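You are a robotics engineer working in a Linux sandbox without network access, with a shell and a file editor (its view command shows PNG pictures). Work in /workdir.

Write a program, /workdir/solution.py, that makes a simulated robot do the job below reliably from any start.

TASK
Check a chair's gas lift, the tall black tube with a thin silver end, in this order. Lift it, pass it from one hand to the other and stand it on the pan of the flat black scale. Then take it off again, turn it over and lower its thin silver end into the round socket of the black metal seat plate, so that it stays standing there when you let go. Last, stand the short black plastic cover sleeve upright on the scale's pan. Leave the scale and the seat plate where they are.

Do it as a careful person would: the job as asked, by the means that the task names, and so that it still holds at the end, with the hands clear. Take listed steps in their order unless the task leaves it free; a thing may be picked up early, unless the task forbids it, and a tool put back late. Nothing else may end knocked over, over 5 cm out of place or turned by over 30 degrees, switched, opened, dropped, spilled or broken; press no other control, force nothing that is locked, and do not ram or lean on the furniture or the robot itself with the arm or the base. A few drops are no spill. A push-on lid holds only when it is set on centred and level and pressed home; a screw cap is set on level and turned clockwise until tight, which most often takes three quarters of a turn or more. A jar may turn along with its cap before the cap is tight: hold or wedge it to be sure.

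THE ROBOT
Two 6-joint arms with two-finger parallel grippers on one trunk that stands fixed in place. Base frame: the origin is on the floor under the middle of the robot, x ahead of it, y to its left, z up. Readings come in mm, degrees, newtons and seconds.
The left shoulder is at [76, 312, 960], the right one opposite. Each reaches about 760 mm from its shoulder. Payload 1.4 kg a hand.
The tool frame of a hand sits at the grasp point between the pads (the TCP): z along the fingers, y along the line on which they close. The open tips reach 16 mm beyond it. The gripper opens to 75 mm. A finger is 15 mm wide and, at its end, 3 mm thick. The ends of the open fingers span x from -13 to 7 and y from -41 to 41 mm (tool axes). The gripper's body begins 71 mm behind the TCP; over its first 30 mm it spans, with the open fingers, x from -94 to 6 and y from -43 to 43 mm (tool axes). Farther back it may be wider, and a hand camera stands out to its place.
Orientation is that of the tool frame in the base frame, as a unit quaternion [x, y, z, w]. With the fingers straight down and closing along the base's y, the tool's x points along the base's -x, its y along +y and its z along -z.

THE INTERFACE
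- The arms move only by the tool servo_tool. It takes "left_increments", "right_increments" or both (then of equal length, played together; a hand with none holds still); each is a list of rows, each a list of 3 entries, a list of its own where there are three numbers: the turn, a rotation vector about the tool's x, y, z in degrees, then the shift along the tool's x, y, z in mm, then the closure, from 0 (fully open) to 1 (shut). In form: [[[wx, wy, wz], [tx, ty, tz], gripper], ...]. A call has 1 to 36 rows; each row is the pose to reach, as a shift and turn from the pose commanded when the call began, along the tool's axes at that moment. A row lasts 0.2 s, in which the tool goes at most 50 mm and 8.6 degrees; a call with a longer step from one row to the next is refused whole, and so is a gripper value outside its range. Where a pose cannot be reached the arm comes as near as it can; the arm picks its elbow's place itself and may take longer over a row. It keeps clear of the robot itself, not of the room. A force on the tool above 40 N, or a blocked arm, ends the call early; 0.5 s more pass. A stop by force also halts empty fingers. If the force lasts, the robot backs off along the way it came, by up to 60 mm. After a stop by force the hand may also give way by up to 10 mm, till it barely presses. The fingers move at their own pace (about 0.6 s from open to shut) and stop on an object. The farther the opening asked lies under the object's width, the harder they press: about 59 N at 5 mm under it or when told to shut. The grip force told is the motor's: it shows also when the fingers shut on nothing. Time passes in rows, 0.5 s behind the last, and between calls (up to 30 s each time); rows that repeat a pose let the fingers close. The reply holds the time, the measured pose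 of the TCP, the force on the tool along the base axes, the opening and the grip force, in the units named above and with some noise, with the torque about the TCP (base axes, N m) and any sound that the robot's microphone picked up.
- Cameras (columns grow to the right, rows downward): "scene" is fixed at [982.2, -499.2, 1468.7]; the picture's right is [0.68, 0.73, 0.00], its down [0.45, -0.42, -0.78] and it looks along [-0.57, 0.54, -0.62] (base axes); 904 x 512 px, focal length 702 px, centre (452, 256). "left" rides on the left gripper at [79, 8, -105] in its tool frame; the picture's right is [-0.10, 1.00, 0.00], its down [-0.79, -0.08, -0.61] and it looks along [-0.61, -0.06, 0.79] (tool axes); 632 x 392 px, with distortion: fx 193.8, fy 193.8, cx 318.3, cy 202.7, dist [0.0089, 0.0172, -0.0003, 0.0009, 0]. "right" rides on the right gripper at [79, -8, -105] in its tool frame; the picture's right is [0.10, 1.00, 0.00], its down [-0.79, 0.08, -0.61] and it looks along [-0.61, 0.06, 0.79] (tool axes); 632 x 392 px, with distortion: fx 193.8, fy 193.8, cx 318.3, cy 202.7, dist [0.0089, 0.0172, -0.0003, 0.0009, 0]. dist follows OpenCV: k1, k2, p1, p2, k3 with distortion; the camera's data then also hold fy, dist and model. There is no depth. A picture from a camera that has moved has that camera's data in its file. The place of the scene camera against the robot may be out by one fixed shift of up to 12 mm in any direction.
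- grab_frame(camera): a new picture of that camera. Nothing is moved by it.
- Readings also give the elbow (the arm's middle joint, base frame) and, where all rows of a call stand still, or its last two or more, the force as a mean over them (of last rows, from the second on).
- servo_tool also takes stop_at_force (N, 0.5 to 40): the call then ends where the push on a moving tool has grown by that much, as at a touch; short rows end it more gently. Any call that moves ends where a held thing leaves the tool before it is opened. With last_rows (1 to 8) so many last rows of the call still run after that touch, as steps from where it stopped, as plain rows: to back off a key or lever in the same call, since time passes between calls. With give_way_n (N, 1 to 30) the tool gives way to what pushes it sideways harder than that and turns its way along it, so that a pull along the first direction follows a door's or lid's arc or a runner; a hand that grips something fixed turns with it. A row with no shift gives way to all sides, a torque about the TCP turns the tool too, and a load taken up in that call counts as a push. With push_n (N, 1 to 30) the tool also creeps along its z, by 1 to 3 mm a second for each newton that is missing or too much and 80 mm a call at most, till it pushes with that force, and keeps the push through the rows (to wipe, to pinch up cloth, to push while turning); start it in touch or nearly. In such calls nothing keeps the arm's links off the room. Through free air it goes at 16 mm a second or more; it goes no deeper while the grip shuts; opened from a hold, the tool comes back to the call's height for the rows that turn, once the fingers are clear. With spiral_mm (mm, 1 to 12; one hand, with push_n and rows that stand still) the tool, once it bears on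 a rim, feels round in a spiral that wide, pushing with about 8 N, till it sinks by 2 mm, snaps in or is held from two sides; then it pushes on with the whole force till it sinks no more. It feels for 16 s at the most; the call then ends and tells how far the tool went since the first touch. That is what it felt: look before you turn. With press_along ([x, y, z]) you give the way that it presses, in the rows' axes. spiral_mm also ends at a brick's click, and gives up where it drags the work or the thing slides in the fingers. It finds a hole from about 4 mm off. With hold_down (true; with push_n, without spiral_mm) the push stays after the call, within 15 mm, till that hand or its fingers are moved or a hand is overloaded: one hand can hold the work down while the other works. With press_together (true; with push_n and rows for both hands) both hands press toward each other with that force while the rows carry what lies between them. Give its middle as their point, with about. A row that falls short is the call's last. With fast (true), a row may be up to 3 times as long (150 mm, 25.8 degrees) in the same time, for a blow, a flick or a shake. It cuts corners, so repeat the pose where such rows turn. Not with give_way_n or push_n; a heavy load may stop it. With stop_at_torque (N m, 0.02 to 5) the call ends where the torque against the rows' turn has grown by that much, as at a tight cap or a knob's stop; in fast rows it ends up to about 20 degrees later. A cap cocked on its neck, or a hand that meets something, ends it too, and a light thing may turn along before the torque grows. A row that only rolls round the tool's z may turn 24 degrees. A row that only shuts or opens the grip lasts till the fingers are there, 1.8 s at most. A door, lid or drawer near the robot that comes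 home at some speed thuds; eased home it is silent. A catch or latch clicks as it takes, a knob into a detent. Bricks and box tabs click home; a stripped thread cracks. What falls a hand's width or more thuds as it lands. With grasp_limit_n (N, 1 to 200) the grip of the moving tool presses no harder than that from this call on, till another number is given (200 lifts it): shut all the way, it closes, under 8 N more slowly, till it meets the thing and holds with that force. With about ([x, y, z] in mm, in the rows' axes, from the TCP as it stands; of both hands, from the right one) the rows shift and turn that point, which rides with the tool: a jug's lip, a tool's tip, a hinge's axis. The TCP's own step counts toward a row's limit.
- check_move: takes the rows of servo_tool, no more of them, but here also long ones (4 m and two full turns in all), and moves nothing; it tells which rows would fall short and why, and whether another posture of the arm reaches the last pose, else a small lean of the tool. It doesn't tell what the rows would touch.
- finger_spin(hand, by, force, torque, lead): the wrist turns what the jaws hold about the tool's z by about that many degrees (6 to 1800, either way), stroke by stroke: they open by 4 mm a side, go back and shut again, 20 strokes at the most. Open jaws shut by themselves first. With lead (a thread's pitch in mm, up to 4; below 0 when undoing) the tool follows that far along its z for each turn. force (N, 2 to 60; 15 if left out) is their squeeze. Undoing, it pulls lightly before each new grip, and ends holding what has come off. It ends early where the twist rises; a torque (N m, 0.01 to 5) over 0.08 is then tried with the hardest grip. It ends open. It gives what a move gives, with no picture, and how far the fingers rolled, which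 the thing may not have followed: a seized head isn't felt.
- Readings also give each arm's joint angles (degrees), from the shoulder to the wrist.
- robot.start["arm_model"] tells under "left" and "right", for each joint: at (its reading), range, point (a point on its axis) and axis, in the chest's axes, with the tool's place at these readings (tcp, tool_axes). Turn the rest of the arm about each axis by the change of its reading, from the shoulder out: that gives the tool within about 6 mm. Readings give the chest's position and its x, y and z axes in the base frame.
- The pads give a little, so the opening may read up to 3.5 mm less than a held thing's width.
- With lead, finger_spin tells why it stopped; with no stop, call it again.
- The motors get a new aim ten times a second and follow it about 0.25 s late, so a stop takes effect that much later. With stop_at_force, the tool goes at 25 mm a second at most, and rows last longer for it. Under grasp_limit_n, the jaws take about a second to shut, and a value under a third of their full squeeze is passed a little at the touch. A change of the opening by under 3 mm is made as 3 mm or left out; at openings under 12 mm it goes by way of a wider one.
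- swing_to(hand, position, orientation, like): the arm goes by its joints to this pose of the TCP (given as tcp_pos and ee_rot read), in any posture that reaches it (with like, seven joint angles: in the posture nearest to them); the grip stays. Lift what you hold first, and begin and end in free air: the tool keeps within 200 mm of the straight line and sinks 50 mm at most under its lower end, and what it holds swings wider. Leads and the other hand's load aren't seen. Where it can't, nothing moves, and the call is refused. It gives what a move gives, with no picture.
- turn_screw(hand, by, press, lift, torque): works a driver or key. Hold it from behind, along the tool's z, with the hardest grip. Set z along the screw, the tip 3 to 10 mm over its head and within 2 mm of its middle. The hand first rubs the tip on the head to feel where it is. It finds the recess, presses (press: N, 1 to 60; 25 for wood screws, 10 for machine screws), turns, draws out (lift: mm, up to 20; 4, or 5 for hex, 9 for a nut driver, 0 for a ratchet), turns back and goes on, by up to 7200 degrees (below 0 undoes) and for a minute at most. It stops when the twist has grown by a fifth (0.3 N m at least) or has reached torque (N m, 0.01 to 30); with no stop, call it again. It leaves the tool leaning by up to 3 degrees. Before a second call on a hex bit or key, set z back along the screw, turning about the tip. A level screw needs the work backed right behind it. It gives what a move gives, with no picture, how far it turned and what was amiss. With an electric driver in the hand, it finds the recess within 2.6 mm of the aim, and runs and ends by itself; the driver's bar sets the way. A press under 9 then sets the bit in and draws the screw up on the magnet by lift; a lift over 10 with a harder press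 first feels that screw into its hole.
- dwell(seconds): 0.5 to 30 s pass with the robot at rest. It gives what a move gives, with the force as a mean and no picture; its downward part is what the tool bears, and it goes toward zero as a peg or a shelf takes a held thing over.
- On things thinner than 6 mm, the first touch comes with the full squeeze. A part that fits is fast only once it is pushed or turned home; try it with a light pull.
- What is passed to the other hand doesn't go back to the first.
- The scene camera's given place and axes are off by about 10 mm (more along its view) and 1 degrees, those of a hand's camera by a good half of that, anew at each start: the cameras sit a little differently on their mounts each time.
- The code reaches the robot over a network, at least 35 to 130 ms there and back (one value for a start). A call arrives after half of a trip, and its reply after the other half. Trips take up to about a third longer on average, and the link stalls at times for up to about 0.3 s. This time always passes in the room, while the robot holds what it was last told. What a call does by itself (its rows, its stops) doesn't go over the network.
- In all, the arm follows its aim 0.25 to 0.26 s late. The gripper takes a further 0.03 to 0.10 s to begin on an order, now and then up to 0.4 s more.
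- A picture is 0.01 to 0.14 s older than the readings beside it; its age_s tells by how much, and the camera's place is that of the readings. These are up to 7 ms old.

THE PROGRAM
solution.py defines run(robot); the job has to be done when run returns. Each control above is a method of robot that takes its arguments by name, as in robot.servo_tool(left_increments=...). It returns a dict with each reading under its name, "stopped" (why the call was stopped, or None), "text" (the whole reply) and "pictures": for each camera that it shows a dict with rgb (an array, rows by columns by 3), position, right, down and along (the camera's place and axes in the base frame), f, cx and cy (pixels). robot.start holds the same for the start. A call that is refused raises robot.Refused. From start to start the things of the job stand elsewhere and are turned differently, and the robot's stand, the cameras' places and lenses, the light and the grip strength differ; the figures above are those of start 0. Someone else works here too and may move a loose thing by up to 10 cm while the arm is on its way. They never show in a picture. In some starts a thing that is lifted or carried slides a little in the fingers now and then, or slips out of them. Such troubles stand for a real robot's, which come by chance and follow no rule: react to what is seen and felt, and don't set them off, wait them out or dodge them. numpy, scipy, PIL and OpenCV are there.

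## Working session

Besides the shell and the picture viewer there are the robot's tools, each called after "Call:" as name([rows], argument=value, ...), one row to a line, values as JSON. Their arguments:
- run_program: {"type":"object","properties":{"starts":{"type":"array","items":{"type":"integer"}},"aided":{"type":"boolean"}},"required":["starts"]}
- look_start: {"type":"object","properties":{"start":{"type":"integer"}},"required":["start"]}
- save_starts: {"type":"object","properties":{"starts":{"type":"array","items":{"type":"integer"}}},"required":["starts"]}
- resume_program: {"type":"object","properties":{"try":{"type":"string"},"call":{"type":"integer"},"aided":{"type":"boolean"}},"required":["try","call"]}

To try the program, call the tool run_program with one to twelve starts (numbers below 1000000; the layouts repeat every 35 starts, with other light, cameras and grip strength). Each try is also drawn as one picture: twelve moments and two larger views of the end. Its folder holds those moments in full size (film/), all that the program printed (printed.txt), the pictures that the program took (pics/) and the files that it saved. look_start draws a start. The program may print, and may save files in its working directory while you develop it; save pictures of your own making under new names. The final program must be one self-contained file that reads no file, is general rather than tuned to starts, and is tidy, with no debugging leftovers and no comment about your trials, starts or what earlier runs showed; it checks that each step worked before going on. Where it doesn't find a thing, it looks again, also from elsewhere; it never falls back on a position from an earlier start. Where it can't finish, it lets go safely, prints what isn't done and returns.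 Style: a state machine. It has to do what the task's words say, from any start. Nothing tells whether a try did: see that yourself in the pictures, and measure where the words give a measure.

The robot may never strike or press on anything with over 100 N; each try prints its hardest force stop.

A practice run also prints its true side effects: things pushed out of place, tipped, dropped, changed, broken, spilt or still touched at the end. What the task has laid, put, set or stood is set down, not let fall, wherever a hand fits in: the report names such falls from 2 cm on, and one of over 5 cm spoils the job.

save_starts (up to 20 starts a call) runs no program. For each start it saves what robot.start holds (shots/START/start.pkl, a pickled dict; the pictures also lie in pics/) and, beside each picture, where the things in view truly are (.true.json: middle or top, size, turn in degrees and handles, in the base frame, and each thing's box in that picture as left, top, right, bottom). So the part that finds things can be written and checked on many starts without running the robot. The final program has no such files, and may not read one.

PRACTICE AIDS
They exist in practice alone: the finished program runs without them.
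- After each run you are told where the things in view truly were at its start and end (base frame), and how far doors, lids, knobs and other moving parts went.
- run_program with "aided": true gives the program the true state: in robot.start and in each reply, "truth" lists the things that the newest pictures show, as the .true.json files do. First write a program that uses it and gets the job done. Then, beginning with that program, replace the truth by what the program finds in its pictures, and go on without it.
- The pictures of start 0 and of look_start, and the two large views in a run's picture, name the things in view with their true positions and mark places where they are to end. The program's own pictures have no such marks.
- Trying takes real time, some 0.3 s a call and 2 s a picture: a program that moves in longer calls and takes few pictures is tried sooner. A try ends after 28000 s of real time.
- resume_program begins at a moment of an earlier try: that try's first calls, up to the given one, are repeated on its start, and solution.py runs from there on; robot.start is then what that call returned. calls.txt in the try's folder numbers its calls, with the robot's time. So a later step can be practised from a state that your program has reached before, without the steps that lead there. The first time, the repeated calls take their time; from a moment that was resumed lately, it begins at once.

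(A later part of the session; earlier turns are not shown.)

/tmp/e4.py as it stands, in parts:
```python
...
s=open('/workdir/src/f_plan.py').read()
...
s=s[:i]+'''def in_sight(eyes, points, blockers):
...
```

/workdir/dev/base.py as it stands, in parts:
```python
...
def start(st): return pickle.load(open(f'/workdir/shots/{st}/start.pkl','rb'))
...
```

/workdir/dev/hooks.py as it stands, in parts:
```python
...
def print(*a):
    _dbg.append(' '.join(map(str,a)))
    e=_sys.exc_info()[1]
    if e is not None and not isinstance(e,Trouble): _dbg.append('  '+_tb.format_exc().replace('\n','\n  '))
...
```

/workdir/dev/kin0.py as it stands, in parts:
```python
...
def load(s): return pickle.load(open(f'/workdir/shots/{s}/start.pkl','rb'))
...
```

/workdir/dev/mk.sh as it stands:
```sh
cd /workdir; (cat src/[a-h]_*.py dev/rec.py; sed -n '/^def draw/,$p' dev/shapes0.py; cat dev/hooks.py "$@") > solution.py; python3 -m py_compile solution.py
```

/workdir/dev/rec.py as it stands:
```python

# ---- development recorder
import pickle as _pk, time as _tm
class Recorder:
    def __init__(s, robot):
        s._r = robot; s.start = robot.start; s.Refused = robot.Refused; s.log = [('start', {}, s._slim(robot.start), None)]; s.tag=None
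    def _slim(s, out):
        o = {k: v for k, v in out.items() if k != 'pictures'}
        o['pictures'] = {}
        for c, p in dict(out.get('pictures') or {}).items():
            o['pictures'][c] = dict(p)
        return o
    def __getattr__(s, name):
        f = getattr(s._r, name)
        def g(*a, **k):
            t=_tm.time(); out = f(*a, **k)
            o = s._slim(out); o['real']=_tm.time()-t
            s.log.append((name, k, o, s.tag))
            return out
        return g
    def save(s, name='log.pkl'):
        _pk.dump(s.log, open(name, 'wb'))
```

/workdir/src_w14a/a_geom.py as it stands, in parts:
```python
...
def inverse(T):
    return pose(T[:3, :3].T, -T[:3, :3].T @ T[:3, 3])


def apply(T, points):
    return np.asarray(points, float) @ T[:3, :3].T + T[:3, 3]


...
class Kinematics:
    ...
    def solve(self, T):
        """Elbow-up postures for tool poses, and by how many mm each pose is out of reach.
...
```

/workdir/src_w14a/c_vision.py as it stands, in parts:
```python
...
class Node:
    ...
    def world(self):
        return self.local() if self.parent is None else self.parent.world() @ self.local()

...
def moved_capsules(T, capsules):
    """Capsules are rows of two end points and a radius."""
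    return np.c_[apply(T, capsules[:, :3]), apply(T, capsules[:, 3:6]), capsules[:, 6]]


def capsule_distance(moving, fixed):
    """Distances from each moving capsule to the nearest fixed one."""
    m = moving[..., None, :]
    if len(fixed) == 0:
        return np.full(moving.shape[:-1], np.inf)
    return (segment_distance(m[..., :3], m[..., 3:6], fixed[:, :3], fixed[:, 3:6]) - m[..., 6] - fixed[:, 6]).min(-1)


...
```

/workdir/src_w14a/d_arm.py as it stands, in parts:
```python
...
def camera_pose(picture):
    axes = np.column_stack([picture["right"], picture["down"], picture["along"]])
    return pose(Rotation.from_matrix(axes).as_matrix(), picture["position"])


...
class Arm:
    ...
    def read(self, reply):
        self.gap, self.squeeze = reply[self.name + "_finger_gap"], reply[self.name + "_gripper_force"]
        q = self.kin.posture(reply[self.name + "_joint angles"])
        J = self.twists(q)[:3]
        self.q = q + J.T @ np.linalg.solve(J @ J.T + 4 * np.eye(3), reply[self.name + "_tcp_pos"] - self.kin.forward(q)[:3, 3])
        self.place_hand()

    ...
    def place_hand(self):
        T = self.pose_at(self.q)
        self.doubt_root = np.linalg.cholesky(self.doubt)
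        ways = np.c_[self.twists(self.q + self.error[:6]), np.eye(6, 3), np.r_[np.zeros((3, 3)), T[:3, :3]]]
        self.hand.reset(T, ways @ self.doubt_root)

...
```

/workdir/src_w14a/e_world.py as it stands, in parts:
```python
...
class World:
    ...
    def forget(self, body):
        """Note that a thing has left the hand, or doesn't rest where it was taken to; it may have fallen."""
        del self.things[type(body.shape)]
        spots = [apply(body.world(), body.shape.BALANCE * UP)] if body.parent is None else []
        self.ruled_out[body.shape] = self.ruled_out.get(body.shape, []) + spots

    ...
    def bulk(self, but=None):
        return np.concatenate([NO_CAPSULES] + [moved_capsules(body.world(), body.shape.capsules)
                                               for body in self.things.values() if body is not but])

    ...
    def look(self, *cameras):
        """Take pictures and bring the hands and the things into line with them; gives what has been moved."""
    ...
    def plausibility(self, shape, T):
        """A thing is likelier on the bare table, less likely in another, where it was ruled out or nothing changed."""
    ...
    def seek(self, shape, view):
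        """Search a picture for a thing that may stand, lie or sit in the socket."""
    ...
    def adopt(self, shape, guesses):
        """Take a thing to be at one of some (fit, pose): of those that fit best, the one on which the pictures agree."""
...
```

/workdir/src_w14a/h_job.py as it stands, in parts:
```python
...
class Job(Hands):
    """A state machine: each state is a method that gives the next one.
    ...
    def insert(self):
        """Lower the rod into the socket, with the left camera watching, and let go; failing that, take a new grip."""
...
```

```bash
cd /workdir && cat src/c_vision.py
```

```text
# ---------------------------------------------------------------- fitting outlines to pictures

EDGE_BIAS = np.array([0.5, 0.15, 0.15])
WIDE_SEARCH = ((7, 1.1), (4, 0.7), (4, 0.35), (2, 0.2), (2, 0.08))


class Node:
    """A pose with a Gaussian prior, riding on a parent.

    The columns of root are the one-sigma ways it may deviate: a shift in mm, then a turn in
    degrees about its own origin, both in the parent's axes."""

    def __init__(self, mean, root=None, parent=None, shape=None):
        self.parent, self.shape = parent, shape
        self.reset(mean, np.zeros((6, 0)) if root is None else root)

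    def reset(self, mean, root):
        self.mean, self.root = mean, root
        self.z, self.covariance = np.zeros(root.shape[1]), np.eye(root.shape[1])

    def commit(self, drift):
        """Make the fitted pose the prior, with its doubt and a drift (a root) on top."""
        variances, ways = np.linalg.eigh(self.root @ self.covariance @ self.root.T + drift @ drift.T)
        keep = variances > 1e-8
        self.reset(self.local(), ways[:, keep] * np.sqrt(variances[keep]))

    def measured(self, point, height, sigma):
        """Take in that a point which rides on this node is at some height."""
        h = self.motion(point[None])[0, 2]
        gain = self.covariance @ h / (h @ self.covariance @ h + sigma ** 2)
        self.z, self.covariance = self.z + gain * (height - point[2]), self.covariance - np.outer(gain, h @ self.covariance)

    def local(self):
        d = self.root @ self.z
        return pose(rot(d[3:]) @ self.mean[:3, :3], self.mean[:3, 3] + d[:3])

    def world(self):
        return self.local() if self.parent is None else self.parent.world() @ self.local()

    def rides_on(self, other):
        return self is other or (self.parent is not None and self.parent.rides_on(other))

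    def motion(self, points):
        """How points that ride on this node move with each of its unknowns."""
        axes = np.eye(3) if self.parent is None else self.parent.world()[:3, :3]
        shift, turn = axes @ self.root[:3], np.radians(axes @ self.root[3:])
        arm = points - self.world()[:3, 3]
        return shift + np.cross(turn.T[None], arm[:, None]).transpose(0, 2, 1)


def spread(*sigmas, about=(0, 0, 0)):
    """A prior's root from the sigmas of x, y, z and of three turns about a point; zero locks one."""
    root = np.diag(np.array(sigmas, float))
    root[:3, 3:] = np.cross(about, np.radians(root[3:, 3:]).T).T
    return root[:, np.array(sigmas) > 0]


def segment_distance(a, b, c, d):
    """Distances between segments ab and cd (broadcast)."""
    u, v, w = b - a, d - c, a - c
    uu, vv = np.maximum((u * u).sum(-1), 1e-9), np.maximum((v * v).sum(-1), 1e-9)
    uv, uw, vw = (u * v).sum(-1), (u * w).sum(-1), (v * w).sum(-1)
    s = np.clip((uv * vw - vv * uw) / np.maximum(uu * vv - uv * uv, 1e-6), 0, 1)
    t = np.clip((uv * s + vw) / vv, 0, 1)
    s = np.clip((uv * t - uw) / uu, 0, 1)
    return np.linalg.norm(w + s[..., None] * u - t[..., None] * v, axis=-1)


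def moved_capsules(T, capsules):
    """Capsules are rows of two end points and a radius."""
    return np.c_[apply(T, capsules[:, :3]), apply(T, capsules[:, 3:6]), capsules[:, 6]]


def capsule_distance(moving, fixed):
    """Distances from each moving capsule to the nearest fixed one."""
    m = moving[..., None, :]
    if len(fixed) == 0:
        return np.full(moving.shape[:-1], np.inf)
    return (segment_distance(m[..., :3], m[..., 3:6], fixed[:, :3], fixed[:, 3:6]) - m[..., 6] - fixed[:, 6]).min(-1)


class View:
    """One picture, the node of its camera and what is known to stand in the way."""

    BINS = 24

    def __init__(self, picture, node, blockers=None):
        self.node, self.rgb = node, np.asarray(picture["rgb"])[..., :3]
        self.blockers = np.zeros((0, 7)) if blockers is None else blockers
        self.focal = np.array([picture["f"], picture.get("fy", picture["f"])], float)
        self.centre = np.array([picture["cx"], picture["cy"]], float) - 0.5
        self.dist = np.array(picture.get("dist", np.zeros(5)), float)
        grey = self.rgb.astype(np.float32) @ np.float32([0.5, 0.4, 0.1])
        self.grey, self.light = cv2.GaussianBlur(grey, (0, 0), 0.6), cv2.GaussianBlur(grey ** 2, (0, 0), 0.6)
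        self.size, self.dark = np.array(self.grey.shape[::-1]), 0.55 * np.percentile(self.grey, 70)
        self.clear = np.zeros(self.grey.shape, np.uint8)
        self.clear[3:-3, 3:-3] = 1
        self.maps = {}

    def eye(self):
        return self.node.world()[:3, 3]

    def pixels(self, local):
        """Pixels of points given in the camera's axes."""
        xy = np.clip(local[..., :2] / np.maximum(local[..., 2:], 1e-3), -4, 4)
        if self.dist.any():
            k1, k2, p1, p2, k3 = self.dist
            x, y = xy[..., 0], xy[..., 1]
            r = x * x + y * y
            xy = np.stack([x * k + 2 * p1 * x * y + p2 * (r + 2 * x * x),
                           y * k + 2 * p2 * x * y + p1 * (r + 2 * y * y)], -1)
        return np.where(local[..., 2:] > 5, xy * self.focal + self.centre, -1e4)

    def project(self, points):
        return self.pixels(apply(inverse(self.node.world()), points))

    def index(self, uv):
        ij = np.clip(np.rint(uv), 0, self.size - 1).astype(np.intp)
        return ij[..., 1], ij[..., 0]

    def frames(self, points):
        return self.clear[self.index(self.project(points))] > 0

    def sees(self, points, blockers=None):
        """Which points lie in the picture with nothing known in front of them."""
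        seen = self.frames(points)
        caps = self.blockers if blockers is None else np.r_[self.blockers, blockers]
        if len(caps) and seen.any():
            d = segment_distance(self.eye(), points[seen][:, None], caps[:, :3], caps[:, 3:6])
            seen[seen] = (d > caps[:, 6]).all(1)
        return seen

    def normals(self, points, tangents, outward):
        """Pixels of outline points and the outline's outward normals in the picture."""
        uv = self.project(points)
        t = unit(self.project(points + 0.2 * tangents) - uv)
        n = np.stack([t[..., 1], -t[..., 0]], -1)
        return uv, n * np.sign((n * (self.project(points + 0.2 * outward) - uv)).sum(-1, keepdims=True))

    def bins(self, normals):
        return np.rint(np.arctan2(normals[..., 1], normals[..., 0]) / (2 * np.pi) * self.BINS).astype(int) % self.BINS

    def edge_map(self, reach):
        """For each direction, how near each pixel is to an edge that gets brighter that way."""
        if reach not in self.maps:
            level = np.log(cv2.GaussianBlur(self.grey, (0, 0), 0.7) + 25)
            gx, gy = (cv2.Sobel(level, cv2.CV_32F, *d) / 8 for d in ((1, 0), (0, 1)))
            size = np.hypot(gx, gy) + 1e-6
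            strength = size ** 2 / (size ** 2 + 0.07 ** 2)
            disc = cv2.getStructuringElement(cv2.MORPH_ELLIPSE, (2 * reach - 1,) * 2)
            layers = []
            for a in np.arange(self.BINS) * 2 * np.pi / self.BINS:
                match = np.exp(14 * ((gx * np.float32(np.cos(a)) + gy * np.float32(np.sin(a))) / size - 1))
                layer = cv2.dilate(cv2.GaussianBlur(strength * match, (0, 0), 0.8), disc)
                layers.append((cv2.GaussianBlur(layer, (0, 0), 0.6 * reach) * 255).astype(np.uint8) * self.clear)
            self.maps[reach] = np.array(layers)
        return self.maps[reach]

    def find_edges(self, uv, n, reach, either=False):
        """Offsets along the normals to the likeliest edge within reach, and how clear each is."""
        steps = np.arange(-reach - 1, reach + 1.1, 0.5)
        line = uv[:, None] + steps[:, None] * n[:, None]
        side = np.stack([-n[:, 1], n[:, 0]], -1)[:, None]
        profile = sum(cv2.remap(self.light, (line + k * side).astype(np.float32), None, cv2.INTER_LINEAR,
                                borderMode=cv2.BORDER_REPLICATE) for k in (-1, 0, 1)) / 3
        slope = profile[:, 2:] - profile[:, :-2]
        slope = np.abs(slope) if either else slope
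        contrast = 0.6 * slope / (profile[:, 1:-1] + 1500)
        mid = slope[:, 1:-1]
        peak = (mid >= slope[:, :-2]) & (mid > slope[:, 2:]) & (mid > 0)
        clarity = contrast[:, 1:-1] ** 2 / (contrast[:, 1:-1] ** 2 + 0.07 ** 2) * peak
        best = (clarity * np.exp(-0.4 * (steps[2:-2] / reach) ** 2)).argmax(1)
        i = np.arange(len(uv))
        a, b, c = slope[i, best], slope[i, best + 1], slope[i, best + 2]
        fine = np.clip(0.5 * (a - c) / np.minimum(a - 2 * b + c, -1e-6), -0.5, 0.5)
        return steps[2:-2][best] + 0.5 * fine, clarity[i, best]


class Sighting:
    """The outline of one body in one view."""

    def __init__(self, view, body, others=()):
        self.view, self.body, self.others = view, body, others

    def trace(self):
        """Work out which outline points should show, about two pixels apart."""
        view, T = self.view, self.body.world()
        local, tangents, outward = self.body.shape.outline(apply(inverse(T), view.eye()))
        points, tangents = apply(T, local), tangents @ T[:3, :3].T
        uv, n = view.normals(points, tangents, outward @ T[:3, :3].T)
        if isinstance(self.body.shape, Fingers):
            keep = np.ones(len(uv), bool)
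        else:
            keep = view.sees(points, np.concatenate(
                [np.zeros((0, 7))] + [moved_capsules(o.world(), o.shape.capsules) for o in self.others]))
        cells = (np.floor(uv / 2.5) @ [1, 4096]) * 8 + view.bins(n) // 4
        keep &= np.isin(np.arange(len(uv)), np.unique(cells, return_index=True)[1])
        self.local, self.uv, self.n = local[keep], uv[keep], n[keep]
        return len(self.local)

    def measure(self, reach):
        self.edge, self.clarity = np.zeros((0, 2)), np.zeros(0)
        if self.trace():
            offset, self.clarity = self.view.find_edges(self.uv, self.n, reach, self.body.shape.either_way)
            self.edge = self.uv + offset[:, None] * self.n

    def flow(self, nodes):
        """Pixels of the outline points and how they move with the unknowns of the nodes."""
        points = apply(self.body.world(), self.local)
        uv = self.view.project(points[None] + 0.1 * np.eye(4, 3, -1)[:, None])
        slope = (uv[1:] - uv[0]).transpose(1, 2, 0) / 0.1
        parts = [(int(self.body.rides_on(k)) - int(self.view.node.rides_on(k))) for k in nodes]
        return uv[0], np.concatenate([sign * slope @ k.motion(points) if sign else np.zeros((len(points), 2, len(k.z)))
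                                      for sign, k in zip(parts, nodes)], 2)

    def support(self):
        """How many outline points lie on an edge, how many should show, and how many are lost in the dark."""
        self.measure(2)
        distance = np.linalg.norm(apply(self.body.world(), self.local) - self.view.eye(), axis=1)
        slack = np.clip(self.body.shape.gloss * self.view.focal[0] / distance, 0.8, 1.4)
        hits = np.minimum(self.clarity * 2, 1) * np.exp(-0.5 * ((self.edge - self.uv) ** 2).sum(1) / slack ** 2)
        sides = [self.view.grey[self.view.index(self.uv + step * self.n)] for step in (-3, 3)]
        return hits.sum(), len(hits), (1 - hits) @ (np.maximum(*sides) < self.view.dark)


def support(sightings):
    return np.sum([s.support() for s in sightings], axis=0)


def merit(sightings):
    """How much speaks for a pose: outline on edges counts for it, outline plainly off them against it."""
    return support(sightings) @ [1, -0.5, 0.3]


def advance(nodes, step):
    for node in nodes:
        node.z, step = node.z + step[:len(node.z)], step[len(node.z):]


def refine(sightings, nodes, reaches=(5, 3, 2, 2)):
    """Pull the nodes onto the edges; each is left with the covariance of its unknowns.

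    A whole outline may look swollen or shifted by a part of a pixel, and that is allowed for."""
    for reach in reaches:
        for s in sightings:
            s.measure(reach)
        for _ in range(3):
            z = np.concatenate([k.z for k in nodes])
            H, g = np.eye(len(z)), -z
            for s in sightings:
                if len(s.local):
                    uv, flow = s.flow(nodes)
                    J, miss = np.einsum("ni,nik->nk", s.n, flow), ((s.edge - uv) * s.n).sum(1)
                    w = s.clarity / (1 + (miss / (0.35 * reach)) ** 2) ** 2 / (0.35 * reach) ** 2
                    bias = EDGE_BIAS * np.c_[np.ones(len(w)), s.n]
                    both = np.c_[J, miss].T * w
                    sums = both @ np.c_[J, miss] - both @ bias @ np.linalg.solve((bias.T * w) @ bias + np.eye(3), (both @ bias).T)
                    H, g = H + sums[:-1, :-1], g + sums[:-1, -1]
            advance(nodes, np.linalg.solve(H, g))
    covariance, ends = np.linalg.inv(H), np.cumsum([len(k.z) for k in nodes])
    for node, end in zip(nodes, ends):
        node.covariance = covariance[end - len(node.z):end, end - len(node.z):end]


def search(sightings, nodes, rounds=((4, 1.0), (4, 0.45), (2, 0.25), (2, 0.1)), tries=2500):
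    """Look through the nodes' priors for where the outlines lie best on edges."""
    random = np.random.default_rng(0)
    for reach, width in rounds:
        live = [s for s in sightings if s.trace()]
        if not live:
            return
        z = np.concatenate([k.z for k in nodes])
        steps = random.normal(size=(tries, len(z))) * width * random.uniform(0.3, 1.3, (tries, 1))
        steps[0] = 0
        score = -0.5 * ((z + steps) ** 2).sum(1)
        for s in live:
            stride = len(s.local) // 90 + 1
            uv, flow = (a[::stride] for a in s.flow(nodes))
            rows, cols = s.view.index(uv + (flow @ steps.T).transpose(2, 0, 1))
            score += s.view.edge_map(reach)[s.view.bins(s.n[::stride]), rows, cols].sum(1) * stride / 255
        advance(nodes, steps[score.argmax()])


def search_twice(sightings, nodes):
    """Search far and near, and keep the better outcome: a far search may be lured off by a strong false edge."""
    start, outcomes = np.concatenate([k.z for k in nodes]), []
    for rounds in (WIDE_SEARCH, WIDE_SEARCH[2:]):
        search(sightings, nodes, rounds, 5000)
        refine(sightings, nodes, (3, 2))
        z = np.concatenate([k.z for k in nodes])
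        outcomes.append((merit(sightings) - z @ z / 2, z - start))
        advance(nodes, start - z)
    advance(nodes, max(outcomes, key=lambda outcome: outcome[0])[1])


def blackness(view, body):
    """The share of a body's black faces that is clearly darker than the table round it."""
    T = body.world()
    points = apply(T, body.shape.black)
    points = points[view.sees(points)]
    ring = turn_about(2, np.arange(0, 360, 10))[:, :, 0] * np.tile([120, 200], 18)[:, None] + [T[0, 3], T[1, 3], TABLE]
    ring = ring[view.sees(ring)]
    if len(points) == 0 or len(ring) == 0:
        return 0.0
    table = np.percentile(view.grey[view.index(view.project(ring))], 65)
    return float(np.mean(view.grey[view.index(view.project(points))] < 0.7 * table))


def scan(view, shape, rests, area, ground, count=8, step=8.0, tile=128.0):
    """The places where the shape's outline best meets edges.

    rests are the poses to try at each spot; ground gives the spots' heights, nan where there is no room."""
    to_camera, edges, found = inverse(view.node.world()), view.edge_map(4), []
    offsets = grid_of(*[np.arange(-tile / 2, tile / 2, step)] * 2, [0])
    for centre in grid_of(np.arange(area[0], area[1], tile) + tile / 2, np.arange(area[2], area[3], tile) + tile / 2, [TABLE]):
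        rise = ground(centre + offsets) - TABLE
        spots = (offsets + rise[:, None] * UP)[np.isfinite(rise)]
        if len(spots) == 0 or not view.sees(centre + 1.5 * offsets[::7] + 20 * UP).any():
            continue
        for rest in rests:
            T = shifted(rest, centre)
            outline = shape.rough_outline(apply(inverse(T), view.eye()))
            if len(outline[0]) == 0:
                continue
            points, tangents, outward = only(outline, np.linspace(0, len(outline[0]) - 1, 40).astype(int))
            points = apply(T, points)
            bins = view.bins(view.normals(points, tangents @ T[:3, :3].T, outward @ T[:3, :3].T)[1])
            local = apply(to_camera, points).astype(np.float32) + (spots @ to_camera[:3, :3].T).astype(np.float32)[:, None]
            rows, cols = view.index(view.pixels(local))
            score = edges[bins, rows, cols].sum(1) / np.maximum(view.clear[rows, cols].sum(1), 28)
            found.append((score.max(), shifted(T, spots[score.argmax()])))
    best = []
    for _, T in sorted(found, key=lambda f: -f[0]):
        if all(d > 30 or a > 20 for d, a in (gap_between(T, B) for B in best)):
            best.append(T)
        if len(best) == count:
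            break
    return best
```

```bash
cd /workdir && sh dev/mk.sh
```

```text
(no output)
```

Call:
run_program(starts=[274,285], aided=true)

```text
start 274: the program ran to its end; ended at 365 s after 183 calls; force stops 0; side effects: none; picture: runs/050_start274/film.png
truly, at the start (base frame, mm): gas lift middle [458.0, 134.0, 860.0], turned 161.0 degrees; parts scale pan top [458.0, -27.0, 733.0], turned -90.0 degrees; gas lift socket top [427.0, -251.0, 746.0], turned -154.0 degrees; gas lift cover middle [658.0, -124.0, 746.0], turned 174.0 degrees; parts scale tare button middle [354.0, -82.0, 734.0], slid to -0.0 (shut 0.0, open 2.0); height lever middle [265.0, -331.0, 746.0], turned to -0.0 degrees (shut 0.0, open 6.0); parts scale middle [440.0, -27.0, 724.0], turned -90.0 degrees; seat plate middle [447.0, -291.0, 746.0], turned -154.0 degrees; tilt tension knob middle [470.0, -338.0, 764.0], turned to 0.0 degrees (shut 0.0, open 720.0); inner sleeve of the cover middle [658.0, -124.0, 762.0], slid to -0.0 (shut 0.0, open 46.0); middle sleeve of the cover middle [658.0, -124.0, 754.0], slid to -0.0 (shut 0.0, open 46.0)
truly, at the end (base frame, mm): gas lift middle [427.0, -251.0, 891.0], turned -74.0 degrees; parts scale pan top [458.0, -27.0, 733.0], turned -90.0 degrees; gas lift socket top [427.0, -251.0, 746.0], turned -154.0 degrees; gas lift cover middle [468.0, -21.0, 764.0], turned -154.0 degrees; height lever middle [264.0, -331.0, 746.0], turned to -0.0 degrees (shut 0.0, open 6.0); tilt tension knob middle [470.0, -338.0, 764.0], turned to 0.0 degrees (shut 0.0, open 720.0)
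truly, parts that move: parts scale tare button slides from 0 (shut) to 2 (open) mm: -0 at the start, -0 to -0 on the way, -0 at the end; height lever turns from 0 (shut) to 6 (open) degrees: -0 at the start, -0 to -0 on the way, -0 at the end; tilt tension knob turns from 0 (shut) to 720 (open) degrees: 0 at the start, 0 to 0 on the way, 0 at the end; inner sleeve of the cover slides from 0 (shut) to 46 (open) mm: -0 at the start, -0 to -0 on the way, -0 at the end; middle sleeve of the cover slides from 0 (shut) to 46 (open) mm: -0 at the start, -0 to -0 on the way, -0 at the end; top drawer slides from 0 (shut) to 380 (open) mm: 0 at the start, 0 to 0 on the way, 0 at the end; pack release turns from 0 (shut) to 12 (open) degrees: -0 at the start, -0 to -0 on the way, -0 at the end
OK

start 285: the program ran to its end; ended at 358 s after 187 calls; force stops 0; side effects: none; picture: runs/050_start285/film.png
truly, at the start (base frame, mm): gas lift middle [463.0, 122.0, 860.0], turned -154.0 degrees; parts scale pan top [458.0, -10.0, 733.0], turned -90.0 degrees; gas lift socket top [468.0, -242.0, 746.0], turned 77.0 degrees; gas lift cover middle [633.0, 58.0, 746.0], turned 64.0 degrees; tilt tension knob middle [373.0, -221.0, 764.0], turned to 0.0 degrees (shut 0.0, open 720.0); parts scale tare button middle [354.0, -65.0, 734.0], slid to -0.0 (shut 0.0, open 2.0); seat plate middle [424.0, -232.0, 746.0], turned 77.0 degrees; parts scale middle [440.0, -10.0, 724.0], turned -90.0 degrees; height lever middle [508.0, -65.0, 746.0], turned to -0.0 degrees (shut 0.0, open 6.0)
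truly, at the end (base frame, mm): gas lift middle [468.0, -242.0, 889.0], turned -125.0 degrees; gas lift socket top [468.0, -242.0, 746.0], turned 77.0 degrees; gas lift cover middle [452.0, -15.0, 764.0], turned 38.0 degrees; tilt tension knob middle [373.0, -221.0, 764.0], turned to 0.0 degrees (shut 0.0, open 720.0)
truly, parts that move: tilt tension knob turns from 0 (shut) to 720 (open) degrees: 0 at the start, 0 to 0 on the way, 0 at the end; parts scale tare button slides from 0 (shut) to 2 (open) mm: -0 at the start, -0 to -0 on the way, -0 at the end; height lever turns from 0 (shut) to 6 (open) degrees: -0 at the start, -0 to -0 on the way, -0 at the end; inner sleeve of the cover slides from 0 (shut) to 46 (open) mm: -0 at the start, -0 to -0 on the way, -0 at the end; middle sleeve of the cover slides from 0 (shut) to 46 (open) mm: -0 at the start, -0 to -0 on the way, -0 at the end; top drawer slides from 0 (shut) to 380 (open) mm: 0 at the start, 0 to 0 on the way, 0 at the end; pack release turns from 0 (shut) to 12 (open) degrees: -0 at the start, -0 to -0 on the way, -0 at the end
Trouble in take_cover: the cover sleeve has been moved
OK
```

```bash
cd /workdir && cp dev/final_049.py solution.py && cat dev/evset.py dev/mkset.py; ls /tmp/set 2>/dev/null | wc -l; ls runs | tail -5; ls runs/049_start274/pics | sed -n '1,400p' | grep png | awk -F_ '$1>=113 && $1<=232' | tr '\n' ' '
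```

```text
import sys,types,glob,pickle,time,numpy as np
M=types.ModuleType('sol'); sys.modules['sol']=M
exec(''.join(open(f).read() for f in sorted(glob.glob('/workdir/src/[a-h]_*.py'))),M.__dict__)
def worlds(f):
    run,k,c,tilt,snaps=pickle.load(open(f,'rb')); return c,tilt,[pickle.loads(s) for s in snaps]
def lift_of(W): return next(s for s in W.ruled_out if s.name=='gas lift')
if __name__=='__main__':
  for f in sorted(glob.glob('/tmp/set/*.pkl'))[int(sys.argv[1])::2]:
    c,tilt,Ws=worlds(f); o=[]; t=time.time()
    for W in Ws[:int(sys.argv[2])]:
        sh=lift_of(W); s=[]
        for n,v in W.views.items():
            fit,T=W.seek(sh,v); e=np.linalg.norm(M.apply(T,[0,0,145])-c)
            if fit>.42: s.append(f"{n[0]}{fit*100:.0f}"+('+' if e<12 else f'~{e:.0f}' if e<110 else 'X'))
        o.append(' '.join(s) or '.')
    print(f[9:-4],c.round().astype(int),tilt,' | '.join(o),f'{time.time()-t:.0f}s',flush=True)
"""for each logged fall: worlds (pickled) after each look of the search, with the lift missing"""
import sys; from replay import *; import copy,types,time
cases=[c for c in pickle.load(open('/workdir/dev/cases.pkl','rb')) if c[0][:3] not in('027','028','029','031','032')]
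M=types.ModuleType('sol'); sys.modules['sol']=M
exec(''.join(open(f).read() for f in sorted(glob.glob('/workdir/src/[a-h]_*.py'))),M.__dict__)
os.makedirs('/tmp/set',exist_ok=True)
for run,k,end,c,tilt in cases[int(sys.argv[1])::2]:
    log=load(run); r=Replay(log); J=M.Job(r); W=J.world
    try:
        s=J.survey
        for _ in range(8):
            s=s()
            if W.bare.any(): break
    except Exception as e: print(run,'early',repr(e))
    lift=W.things[M.Lift]; lift.parent=J.left.hand; W.forget(lift); snaps=[]
    for i in range(k-2,end-2):
        if [log[j][0]=='grab_frame' and log[j][1]['camera'] for j in (i,i+1,i+2)]==['scene','left','right']:
            for a in J.arms: a.read(next(log[j][2] for j in range(i,-1,-1) if 'left_finger_gap' in log[j][2])); a.aim=a.q
            if snaps and max(np.abs(a.q-q).max() for a,q in zip(J.arms,last))<3: continue
            last=[a.q for a in J.arms]; r.log=log[:i]; W.look('left','right')
            for v in list(W.views.values())+[W.before]: v.maps={}
            for a in J.arms: a.robot=None
            W.robot=None; snaps.append(pickle.dumps(W)); W.robot=r
            if len(snaps)==9: break
    pickle.dump((run,k,c,tilt,snaps),open(f'/tmp/set/{run}_{k}.pkl','wb')); print(run,k,len(snaps),flush=True)
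8
049_start283
049_start284
049_start285
050_start274
050_start285
113_right.png 116_scene.png 117_right.png 121_scene.png 122_right.png 124_scene.png 125_right.png 127_scene.png 128_right.png 136_scene.png 137_left.png 138_right.png 139_scene.png 140_left.png 141_right.png 142_scene.png 143_left.png 144_right.png 148_scene.png 149_right.png 151_scene.png 152_right.png 153_scene.png 154_right.png 156_scene.png 157_right.png 159_scene.png 160_right.png 163_scene.png 164_right.png 169_scene.png 170_left.png 171_right.png 173_scene.png 174_right.png 175_scene.png 176_right.png 177_scene.png 178_right.png 180_scene.png 181_right.png 183_scene.png 184_right.png 187_scene.png 188_right.png 192_scene.png 193_left.png 194_right.png 196_scene.png 197_right.png 198_scene.png 199_right.png 201_scene.png 202_right.png 204_scene.png 205_right.png 210_scene.png 211_left.png 212_right.png 213_scene.png 214_left.png 215_right.png 220_scene.png 221_left.png 222_right.png 223_scene.png 224_left.png 225_right.png 228_scene.png 229_right.png 231_scene.png 232_right.png 
```

```bash
cd /workdir && cat src/d_arm.py
```

```text
# ---------------------------------------------------------------- the arms

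class Trouble(Exception):
    """A step did not go as it should."""


class NoPlace(Trouble):
    """A load can't be put where it should go with the grip that it has."""


def camera_pose(picture):
    axes = np.column_stack([picture["right"], picture["down"], picture["along"]])
    return pose(Rotation.from_matrix(axes).as_matrix(), picture["position"])


def between(a, b, step=2.5):
    return np.linspace(a, b, int(np.abs(b - a).max() / step) + 2)


def eased(poses, mm, degrees):
    """Indices into a dense list of poses that make rows with a gentle start and a creeping stop."""
    steps = np.array([gap_between(a, b) for a, b in zip(poses, poses[1:])]) / [mm, degrees]
    way, marks = np.r_[0, np.cumsum(np.linalg.norm(steps, axis=1) + 1e-6)], [0.0]
    while marks[-1] < way[-1]:
        marks.append(marks[-1] + np.clip(min(len(marks) / 3, 0.3 * (way[-1] - marks[-1])), 0.07, 1))
    return np.interp(marks[1:], way, np.arange(len(way)))


def play(commands, **options):
    """Send equally long lists of commanded postures, one for each arm that is to move, and come to rest."""
    arms = list(commands)
    commands = {arm: arm.kin.within_limits(np.r_[c, [c[-1]] * 2]) for arm, c in commands.items()}
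    while len(commands[arms[0]]):
        reply = arms[0].robot.servo_tool(**{arm.name + "_increments": arm.rows(commands[arm][:36]) for arm in arms}, **options)
        short = re.search(r"out of reach.*?row (\d+).*", reply["text"])
        done = int(short[1]) if short else 36
        for arm in arms:
            arm.aim, commands[arm] = commands[arm][:done][-1], commands[arm][done:]
        for arm in (arms[0], arms[0].other):
            arm.read(reply)
        if reply["stopped"] or short:
            for arm in arms:
                arm.aim = arm.q if reply["stopped"] else arm.aim
                arm.sore_spots.append(arm.q)
            raise Trouble(reply["stopped"] or short[0])


class Arm:
    """One arm: what it reads, what it was told, and where its hand truly is.

    The true hand is the read posture plus an error in each joint, a shift of the whole and a
    small turn of the tool; these twelve errors are learnt from the pictures. They tend to cancel
    where the hand points down in front of the shoulder. The joints are springs with friction, so
    a command has to lead its posture; each joint's law for that is learnt from the moves."""

    HAND_DOWN = np.array([0, 10, -5, 85, 0, 0.0])
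    FIRST_DOUBT = np.array([0.7, 0.7, 0.9, 3.0, 1.8, 2.0, 3.0, 3.0, 3.0, 0.4, 0.4, 0.4])
    PLAY = np.array([0.2, 0.25, 0.25, 0.6, 0.6, 0.6, 0.9, 0.9, 0.9, 0.15, 0.15, 0.15])
    STIFFNESS = np.array([80.0, 80, 80, 10, 10, 10])
    FRICTION = np.array([[0.17, 0.02, 0.18, 0.2, 0.17, 0.2], [0.06, 0.068, 0.065, 0.035, 0.035, 0.05]])
    OWN_WEIGHT, OWN_BALANCE = np.array([0, 33, 15, 8, 8, 0.0]), (-44, 0, -110)
    RUN_UP = np.array([0.35, 0.3, 0.5, 0.6, 0.6, 0.6])
    TREMOR = np.array([0.5, -1.2, 0.9, -1.0, 1.0, 1.0])

    def __init__(self, robot, name):
        self.robot, self.name, self.other = robot, name, None
        self.kin = Kinematics(robot.start["arm_model"][name], np.array(robot.start["chest position"]))
        root = np.diag(self.FIRST_DOUBT)
        root[6:9, :6] = -self.twists(self.HAND_DOWN)[:3] * self.FIRST_DOUBT[:6]
        self.error, self.doubt = np.zeros(12), root @ root.T
        self.law = np.c_[np.ones(6), self.FRICTION.T, np.zeros(6)]
        self.law_doubt = np.tile(np.diag([0.05, 0.07, 0.012, 0.2]) ** 2, (6, 1, 1))
        self.closure, self.load, self.bearing, self.sample_view = 0.0, None, 0.0, None
        self.hand, self.sore_spots = Node(np.eye(4)), []
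        self.read(robot.start)
        self.aim, self.seen_at = self.q, self.q
        self.nominal_mount = inverse(self.hand.world()) @ camera_pose(robot.start["pictures"][name])
        self.mount = Node(self.nominal_mount, spread(4.5, 4.5, 5.5, 0.35, 0.35, 0.35), self.hand)

    def read(self, reply):
        self.gap, self.squeeze = reply[self.name + "_finger_gap"], reply[self.name + "_gripper_force"]
        q = self.kin.posture(reply[self.name + "_joint angles"])
        J = self.twists(q)[:3]
        self.q = q + J.T @ np.linalg.solve(J @ J.T + 4 * np.eye(3), reply[self.name + "_tcp_pos"] - self.kin.forward(q)[:3, 3])
        self.place_hand()

    # -- where the hand truly is

    def twists(self, q, point=(0, 0, 0)):
        """The shift of a point of the tool, and the tool's turn, for one degree of each joint."""
        shoulder, elbow, pitch, centre, link, T = self.kin.chain(q)
        axes = np.stack([0 * elbow + UP] + [link[..., 1]] * 3 + [link[..., 2], T[..., :3, 2]], -2)
        pivots = np.stack([0 * elbow + self.kin.foot, shoulder, elbow, pitch, centre, centre], -2)
        at = T[..., :3, 3] + T[..., :3, :3] @ np.asarray(point, float)
        return np.swapaxes(np.concatenate([np.radians(np.cross(axes, at[..., None, :] - pivots)), axes], -1), -1, -2)

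    def pose_at(self, q):
        """Where the hand truly is at read postures."""
        return pose(None, self.error[6:9]) @ self.kin.forward(q + self.error[:6]) @ pose(rot(self.error[9:]))

    def posture_for(self, T):
        """The read postures that truly put the hand at T, and by how much they are out of reach."""
        q, short = self.kin.solve(pose(None, -self.error[6:9]) @ T @ pose(rot(-self.error[9:])))
        return q - self.error[:6], short

    def place_hand(self):
        T = self.pose_at(self.q)
        self.doubt_root = np.linalg.cholesky(self.doubt)
        ways = np.c_[self.twists(self.q + self.error[:6]), np.eye(6, 3), np.r_[np.zeros((3, 3)), T[:3, :3]]]
        self.hand.reset(T, ways @ self.doubt_root)

    def loosen(self, share):
        self.doubt = self.doubt + np.diag((share * self.PLAY) ** 2)
        self.place_hand()

    def before_looking(self):
        moved = np.abs(self.q - self.seen_at).max()
        self.loosen(min(0.05 + 0.25 * min(moved, 1) + moved / 40, 1.3))
        self.seen_at = self.q

    def after_looking(self):
        """Take over what was found out about the hand."""
        T = self.hand.world()
        self.error = self.error + self.doubt_root @ self.hand.z
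        self.doubt = self.doubt_root @ self.hand.covariance @ self.doubt_root.T + 1e-6 * np.eye(12)
        bare = self.kin.forward(self.q + self.error[:6])
        self.error[6:] = np.r_[T[:3, 3] - bare[:3, 3], rotvec(bare[:3, :3].T @ T[:3, :3])]
        self.place_hand()

    # -- bulk

    LINKS, FINGERS, CAMERA, LOAD = slice(4), slice(6, 10), 15, slice(16, None)

    def hand_capsules(self, gap=None):
        """The fingers, the gripper's body, the camera's stalk and the camera, in the tool frame."""
        y = (self.gap if gap is None else gap) / 2
        eye = self.nominal_mount[:3, 3] + [5, 0, -7]
        fingers = [[1, s * (y + 2), 10, 3, s * (y + 14), -55, 6] for s in (-1, 1)]
        fingers += [[-6, s * (y + 2), 9, -52, s * (y + 14), -60, 7] for s in (-1, 1)]
        wide = max(y + 8, 30)
        return np.array(fingers + [[x, -wide, -88, x, wide, -88, 18] for x in (-10, -44, -78)]
                        + [[-44, 0, -115, -44, 0, -160, 33], [-20, 0, -150, *eye, 7], [*eye, *eye, 15.5]])

    def capsules(self, q, gap=None, load=None):
        """Capsules round the arm at read postures: its links, the wrist, the hand, then a load (shape, grip)."""
        shoulder, elbow, pitch, centre, link, _ = self.kin.chain(q + self.error[:6])
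        pitch, centre = pitch + self.error[6:9], centre + self.error[6:9]
        crank = elbow + 33 * unit(np.cross(pitch - elbow, link[..., 1])) + 0.16 * (pitch - elbow)
        links = [(shoulder - 70 * UP, shoulder, 45), (shoulder, elbow, 45),
                 (crank - 26 * link[..., 1], crank + 26 * link[..., 1], 50), (crank, pitch, 46),
                 (pitch, centre, 36), (centre, centre + 45 * link[..., 2], 33)]
        links = np.stack([np.concatenate([a, b, np.full(a.shape[:-1] + (1,), r)], -1) for a, b, r in links], -2)
        parts = self.hand_capsules(gap)
        if load is not None:
            parts = np.r_[parts, moved_capsules(load[1], load[0].capsules)]
        T = self.pose_at(q)
        ends = [np.einsum("...ij,kj->...ki", T[..., :3, :3], parts[:, k:k + 3]) + T[..., None, :3, 3] for k in (0, 3)]
        return np.concatenate([links, np.concatenate(ends + [0 * ends[0][..., :1] + parts[:, 6:]], -1)], -2)

    def carried(self):
        return None if self.load is None else (self.load.shape, self.load.local())

    def holds(self):
        return self.closure > 0 and self.gap > 12 and self.squeeze > 2

    # -- moving

    def wind_up(self, q, point, weight):
        """The degrees by which each joint's spring is wound up to bear a weight at a point of the tool."""
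        rise = self.twists(q + self.error[:6], point)[..., 2, :]
        return np.degrees(np.degrees(rise) / 1000 * weight / self.STIFFNESS)

    def sag(self, q, load):
        """The degrees by which each joint's command has to lead to bear a load (shape, grip)."""
        return 0 * q if load is None else self.wind_up(q, apply(load[1], load[0].BALANCE * UP), load[0].WEIGHT)

    def terms(self, q, way):
        """The terms of the joints' laws: sag, plain friction, friction that grows with torque, an offset."""
        sag = self.sag(q, self.carried()) * self.bearing
        torque = np.abs(sag + self.wind_up(q, self.OWN_BALANCE, self.OWN_WEIGHT))
        return np.stack([sag, 0 * sag + way, torque * way, 0 * sag + 1], -1)

    def command(self, q, way=0.0):
        """The commands that hold postures, with the borne share of the load, when reached going one way."""
        return q + (self.terms(q, way) * self.law).sum(-1)

    def learn(self, way, noise, moved):
        """Bring the joints' laws into line with where a move through free air came to rest."""
        miss = self.aim - self.command(self.q, way)
        if np.abs(miss).max() < 2.0 and self.kin.bend(self.q) > 28:
            self.law_doubt = self.law_doubt + np.diag([0, 0.3, 0, 1]) ** 2 * (0.08 + min(moved / 80, 0.25)) ** 2
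            h = self.terms(self.q, way)
            spread_h = np.einsum("jab,jb->ja", self.law_doubt, h)
            gain = spread_h / ((h * spread_h).sum(1) + noise ** 2)[:, None]
            self.law = self.law + gain * miss[:, None]
            self.law[:, 1:3] = np.maximum(self.law[:, 1:3], [0.02, 0.01])
            self.law_doubt = self.law_doubt - gain[:, :, None] * spread_h[:, None, :]

    def rows(self, commands):
        steps = inverse(self.kin.forward(self.aim)) @ self.kin.forward(commands)
        return [[rotvec(step[:3, :3]).tolist(), step[:3, 3].tolist(), self.closure] for step in steps]

    def follow(self, path, mm=28.0, degrees=5.5, free=True):
        """Go through read postures; free says that nothing is touched on the way."""
        corners = np.r_[[self.q], path]
        dense = np.concatenate([[self.q]] + [between(a, b, 1.0)[1:] for a, b in zip(corners, corners[1:])])
        resting, anchor = self.command(self.q), self.q
        ways = [np.clip((self.aim - resting) / (self.command(self.q, 1.0) - resting), -1, 1)]
        for q in dense[1:]:
            moves = np.abs(q - anchor) > 0.04
            ways.append(np.where(moves, np.sign(q - anchor), ways[-1]))
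            anchor = np.where(moves, q, anchor)
        commands = np.r_[[self.aim], self.command(dense[1:], np.array(ways[1:]))]
        at = eased(self.kin.forward(commands), mm, degrees)
        play({self: np.column_stack([np.interp(at, np.arange(len(dense)), column) for column in commands.T])})
        if free:
            moved = np.abs(self.q - dense[0])
            self.learn(ways[-1], np.where(moved > 0.1, 0.03 + mm / 250, 0.2), moved.max())

    def line(self, T, mm=16.0, free=True):
        """Bring the hand straight to a pose."""
        here = self.hand.world()
        path = self.posture_for(np.array([blend(here, T, s) for s in np.linspace(0, 1, 13)[1:]]))[0]
        if np.abs(np.diff(np.r_[[self.q], path], axis=0)).max() > 28 or self.kin.slack(path).min() < -3:
            raise Trouble(f"the {self.name} arm can't go straight on")
        self.follow(path, mm, mm / 5, free)

    def run_up(self, start, end):
        """Come to a posture from beyond another, with every joint going one way: that repeats best."""
        self.follow([start - self.RUN_UP * np.where(end - start > -0.15, 1, -1), end], 7.0, 1.4)

    def go_on(self, start, end, count=20):
        """Carry the last move on, slowly, by the step between two postures."""
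        play({self: np.linspace(self.aim, self.aim + self.command(end) - self.command(start), count + 1)[1:]})

    def tremble(self, count=10):
        """A dying tremor, which frees what sticks."""
        s = np.arange(count + 1)[:, None]
        play({self: self.aim + self.TREMOR * (-1) ** s * (1 - s / count)})

    def shift_load(self, bearing, T=None, count=7):
        """Commands that take up or give off the load's weight, with the hand where it is or at T."""
        self.bearing = bearing
        self.loosen(1.0)
        return np.linspace(self.aim, self.command(self.q if T is None else self.posture_for(T)[0]), count + 1)[1:]

    def bear_again(self):
        """Bear the whole load where the hand is."""
        if self.bearing < 1:
            play({self: self.shift_load(1.0)})
        self.insist(self.kin.within_limits(self.command(self.q)))

    def insist(self, aim):
        """Give a command outright: rows only add to the last one, and a stop leaves that unknown."""
        T = self.kin.forward(aim)
        with suppress(self.robot.Refused):
            reply = self.robot.swing_to(hand=self.name, position=T[:3, 3].tolist(), like=self.kin.readings(aim).tolist(),
                                        orientation=Rotation.from_matrix(T[:3, :3]).as_quat().tolist())
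            self.read(reply)
            self.aim = self.q if reply["stopped"] else aim

    def wait(self, rows, **options):
        play({self: np.array([self.aim] * rows)}, **options)

    def grip(self, closure, **options):
        self.closure = closure
        self.wait(4, **options)
```

```bash
cd /workdir && cat > dev/redo.py <<'E'
"""Rebuilds a world from a logged try, then shows it the pictures of another try on the same start."""
import sys,types,glob,pickle,time,json,numpy as np,cv2
sys.path.insert(0,'/workdir/dev')
M=types.ModuleType('sol'); sys.modules['sol']=M
exec(''.join(open(f).read() for f in sorted(glob.glob('/workdir/src/[a-h]_*.py'))),M.__dict__)
np.set_printoptions(suppress=True,precision=1,linewidth=200)
class End(BaseException): pass
class Replay:
    class Refused(Exception): pass
    def __init__(s,log,stop): s.all=log; s.start=log[0][2]; s.i=0; s.stop=stop
    def __getattr__(s,name):
        def g(**k):
            s.i+=1
            if s.i>=s.stop: raise End()
            assert s.all[s.i][0]==name,(s.i,name,s.all[s.i][0])
            return s.all[s.i][2]
        return g
def job_at(run,stop):
    log=pickle.load(open(f'/workdir/runs/{run}/log.pkl','rb')); J=M.Job(Replay(log,stop))
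    try: J.run()
    except End: pass
    return J
def picture(run,n):
    f=glob.glob(f'/workdir/runs/{run}/pics/{n:03d}_*.png')[0]; p=json.load(open(f[:-4]+'.json'))
    p['rgb']=cv2.imread(f)[...,::-1].copy(); return f.split('_')[-1][:-4],p
class Shown:
    def __init__(s,pics): s.pics=pics
    def grab_frame(s,camera): return {'pictures':{camera:s.pics[camera]}}
def show(W,run,numbers):
    pics=dict(picture(run,n) for n in numbers)
    for name,a in W.arms.items():
        if name in pics:
            a.q=a.aim=a.kin.solve(M.camera_pose(pics[name])@M.inverse(a.nominal_mount))[0]; a.gap=75.; a.closure=0.; a.place_hand()
    W.robot=Shown(pics); return W.look(*[n for n in pics if n!='scene'])
def freeze(W):
    for v in list(W.views.values())+[W.before]+[a.sample_view for a in W.arms.values()]: v.maps={}
    keep=W.robot
    for a in W.arms.values(): a.robot=None
    W.robot=None; s=pickle.dumps(W); W.robot=keep; return s
if __name__=='__main__':
    run,stop=sys.argv[1],int(sys.argv[2]); J=job_at(run,stop); W=J.world
    print({k.name:M.apply(b.world(),[0,0,145*(k is M.Lift)]) for k,b in W.things.items()},[a.load is not None for a in J.arms])
    open(f'/tmp/w_{run}.pkl','wb').write(freeze(W))
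E
grep -n "STATE" runs/050_start274/dbg.txt | head -12; grep -n "STATE" runs/050_start285/dbg.txt | head; sed -n 100,120p runs/049_start274/calls.txt | tr '\n' ';'; echo; sed -n 100,120p runs/050_start274/calls.txt | tr '\n' ';'
```

```text
1:STATE survey 0 t 0.0
10:STATE chart 5 t 0.0
16:STATE take_lift 11 t 13.8
30:STATE pass_over 29 t 44.7
43:STATE weigh 52 t 85.4
54:STATE take_lift 68 t 119.0
65:STATE lay_down 82 t 138.3
75:STATE take_lift 97 t 173.7
94:STATE fetch_cover 112 t 202.9
97:STATE insert 112 t 202.9
114:STATE take_cover 144 t 281.2
129:STATE stand_cover 164 t 325.4
1:STATE survey 0 t 0.0
10:STATE search 5 t 0.0
16:STATE chart 11 t 0.0
21:STATE take_lift 17 t 19.9
40:STATE pass_over 35 t 51.4
63:STATE weigh 58 t 93.5
76:STATE take_lift 74 t 127.2
90:STATE lay_down 87 t 143.9
109:STATE take_lift 102 t 180.7
120:STATE fetch_cover 117 t 208.4
100 180.9 s grab_frame;101 181.0 s grab_frame;102 190.5 s servo_tool;103 192.9 s servo_tool;104 193.0 s grab_frame;105 193.0 s grab_frame;106 196.7 s servo_tool;107 196.8 s grab_frame;108 196.8 s grab_frame;109 200.3 s servo_tool;110 200.3 s grab_frame;111 200.4 s grab_frame;112 203.0 s servo_tool;113 205.4 s servo_tool;114 207.6 s servo_tool;115 209.6 s servo_tool;116 211.8 s servo_tool;117 215.6 s servo_tool;118 215.6 s grab_frame;119 215.7 s grab_frame;120 215.8 s grab_frame;
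100 185.6 s grab_frame;101 185.7 s grab_frame;102 189.7 s servo_tool;103 189.8 s grab_frame;104 189.8 s grab_frame;105 193.7 s servo_tool;106 193.8 s grab_frame;107 193.8 s grab_frame;108 196.9 s servo_tool;109 199.3 s servo_tool;110 202.9 s servo_tool;111 202.9 s grab_frame;112 203.0 s grab_frame;113 216.2 s servo_tool;114 219.4 s servo_tool;115 227.3 s servo_tool;116 228.2 s servo_tool;117 228.3 s grab_frame;118 228.4 s grab_frame;119 228.4 s grab_frame;120 234.6 s servo_tool;
```

```bash
cd /workdir && (python3 dev/redo.py 050_start274 110 & python3 dev/redo.py 050_start285 35; wait) 2>&1 | tail; cat > dev/t274.py <<'E'
import sys; sys.path.insert(0,'/workdir/dev')
from redo import *
W=pickle.load(open('/tmp/w_050_start274.pkl','rb'))
lift=W.things[M.Lift]; print('true about',M.apply(lift.world(),[0,0,145]),lift.world()[:3,2])
W.forget(lift)
for a in W.arms.values(): a.load=None
sh=lift.shape
for group in ((136,137,138),(139,140,141)):
    show(W,'049_start274',group)
g=[]
for n,v in W.views.items():
    fit,T=W.seek(sh,v); print(n,round(fit,2),M.apply(T,[0,0,145]),T[:3,2],'plaus',round(W.plausibility(sh,T),2),'pen',M.capsule_distance(M.moved_capsules(T,sh.capsules),W.bulk()).min().round(1))
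    if fit>M.LIKELY: g.append((fit,T))
open('/tmp/w274b.pkl','wb').write(freeze(W))
W.adopt(sh,g); T=W.things[M.Lift].world(); print('adopted',M.apply(T,[0,0,145]),T[:3,2],M.capsule_distance(M.moved_capsules(T,sh.capsules),W.bulk(W.things[M.Lift])).min())
E
python3 dev/t274.py; sed -n '/^class Plate/,/^class Chest/p' src/b_shapes.py; sed -n '/^class Lift/,/^class Rod/p' src/b_shapes.py
```

```text
{'seat plate': array([ 423.9, -233.2,  715. ]), 'gas lift': array([465.2, 119.8, 913.1]), 'cover sleeve': array([633.1,  56.5, 715. ]), 'scale': array([439.9, -11.1, 715. ])} [True, False]
{'seat plate': array([ 446.1, -290.8,  715. ]), 'scale': array([439.5, -26.2, 715. ]), 'gas lift': array([ 400.5, -588.3,  741.2]), 'cover sleeve': array([ 657.2, -124. ,  715. ])} [False, True]
true about [ 400.5 -588.3  741.2] [-0.6 -0.8  0. ]
scene 0.51 [ 533.7 -349.8  744. ] [ 0.5 -0.9 -0.1] plaus 0.0 pen -10.4
left 0.29 [236.3 379.4 739.8] [-0. -1. -0.] plaus -0.12 pen 472.1
right 0.63 [ 381.6 -316.2  765.2] [-0.4  0.9 -0.1] plaus 0.0 pen -6.0
adopted [ 419.7 -394.   774.2] [ 0.4 -0.9 -0. ] 5.909011434720725
class Plate(Shape):
    name = "seat plate"
    SOCKET, RIM_HEIGHT, FLOOR_HEIGHT = np.array([0, -45.0, 0]), 62.0, 31.0
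    RIM = rounded_box(184, 264, 20)
    slab = np.array([92.0, 132.0, 3.0])
    HANDLE, BORE = rounded_box(62, 32, 5, (201, -45)), rounded_box(28.02, 28.02, 14, SOCKET[:2])
    SLOTS = [rounded_box(9, 22, 0.5, (x, y)) for x in (-68, 68) for y in (-110, 110)]
    capsules = np.array([[0, 52, 38, 0, 52, 45, 35], [0, -45, 35, 0, -45, 45, 27],
                         [-18, -65, 14, -18, 65, 14, 22], [18, -65, 14, 18, 65, 14, 22],
                         [35, -45, 16, 170, -45, 30, 8], [178, -52, 33, 225, -52, 37, 11], [178, -38, 33, 225, -38, 37, 11.0]])
    black = grid_of([-75, -55, 55, 75], [-85, -15, 40, 85], [2])

    def rough_outline(self, eye):
        return slab_outline(self.RIM, 0, 2.5, eye)

    def outline(self, eye):
        slots = [slab_outline((points, -normals), 0, 2.5, eye) for points, normals in self.SLOTS]
        return joined([unhidden(joined([self.rough_outline(eye)] + slots), eye, self.capsules),
                       unhidden(slab_outline(self.HANDLE, 30, 39, eye), eye, self.capsules[[0, 1, 4]]),
                       unhidden(slab_outline(self.BORE, self.RIM_HEIGHT, self.RIM_HEIGHT, eye), eye, self.capsules[:1])])


class Chest(Shape):
class Lift(Round):
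    name = "gas lift"
    LENGTH, TUBE, RADIUS, ROD, MIDDLE = 290.0, 191.0, 24.8, 14.0, 95.5
    WEIGHT, BALANCE, SQUEEZE = 9.3, 118.0, 200
    capsules = np.array([[0, 0, 18, 0, 0, 176, 26], [0, 0, 205, 0, 0, 280, 15.0]])
    black = grid_of([-11, 11], [-11, 11], np.arange(20, 180, 17))

    def radius_at(self, height):
        return self.ROD if height > self.TUBE else self.RADIUS

    def outline(self, eye):
        tube = lathe_outline([(21.8, 0), (self.RADIUS, 30), (self.RADIUS, self.TUBE)], eye)
        return unhidden(tube, eye, np.array([[0, 0, 200, 0, 0, 280, 17.0]]))


class Rod(Shape):
```

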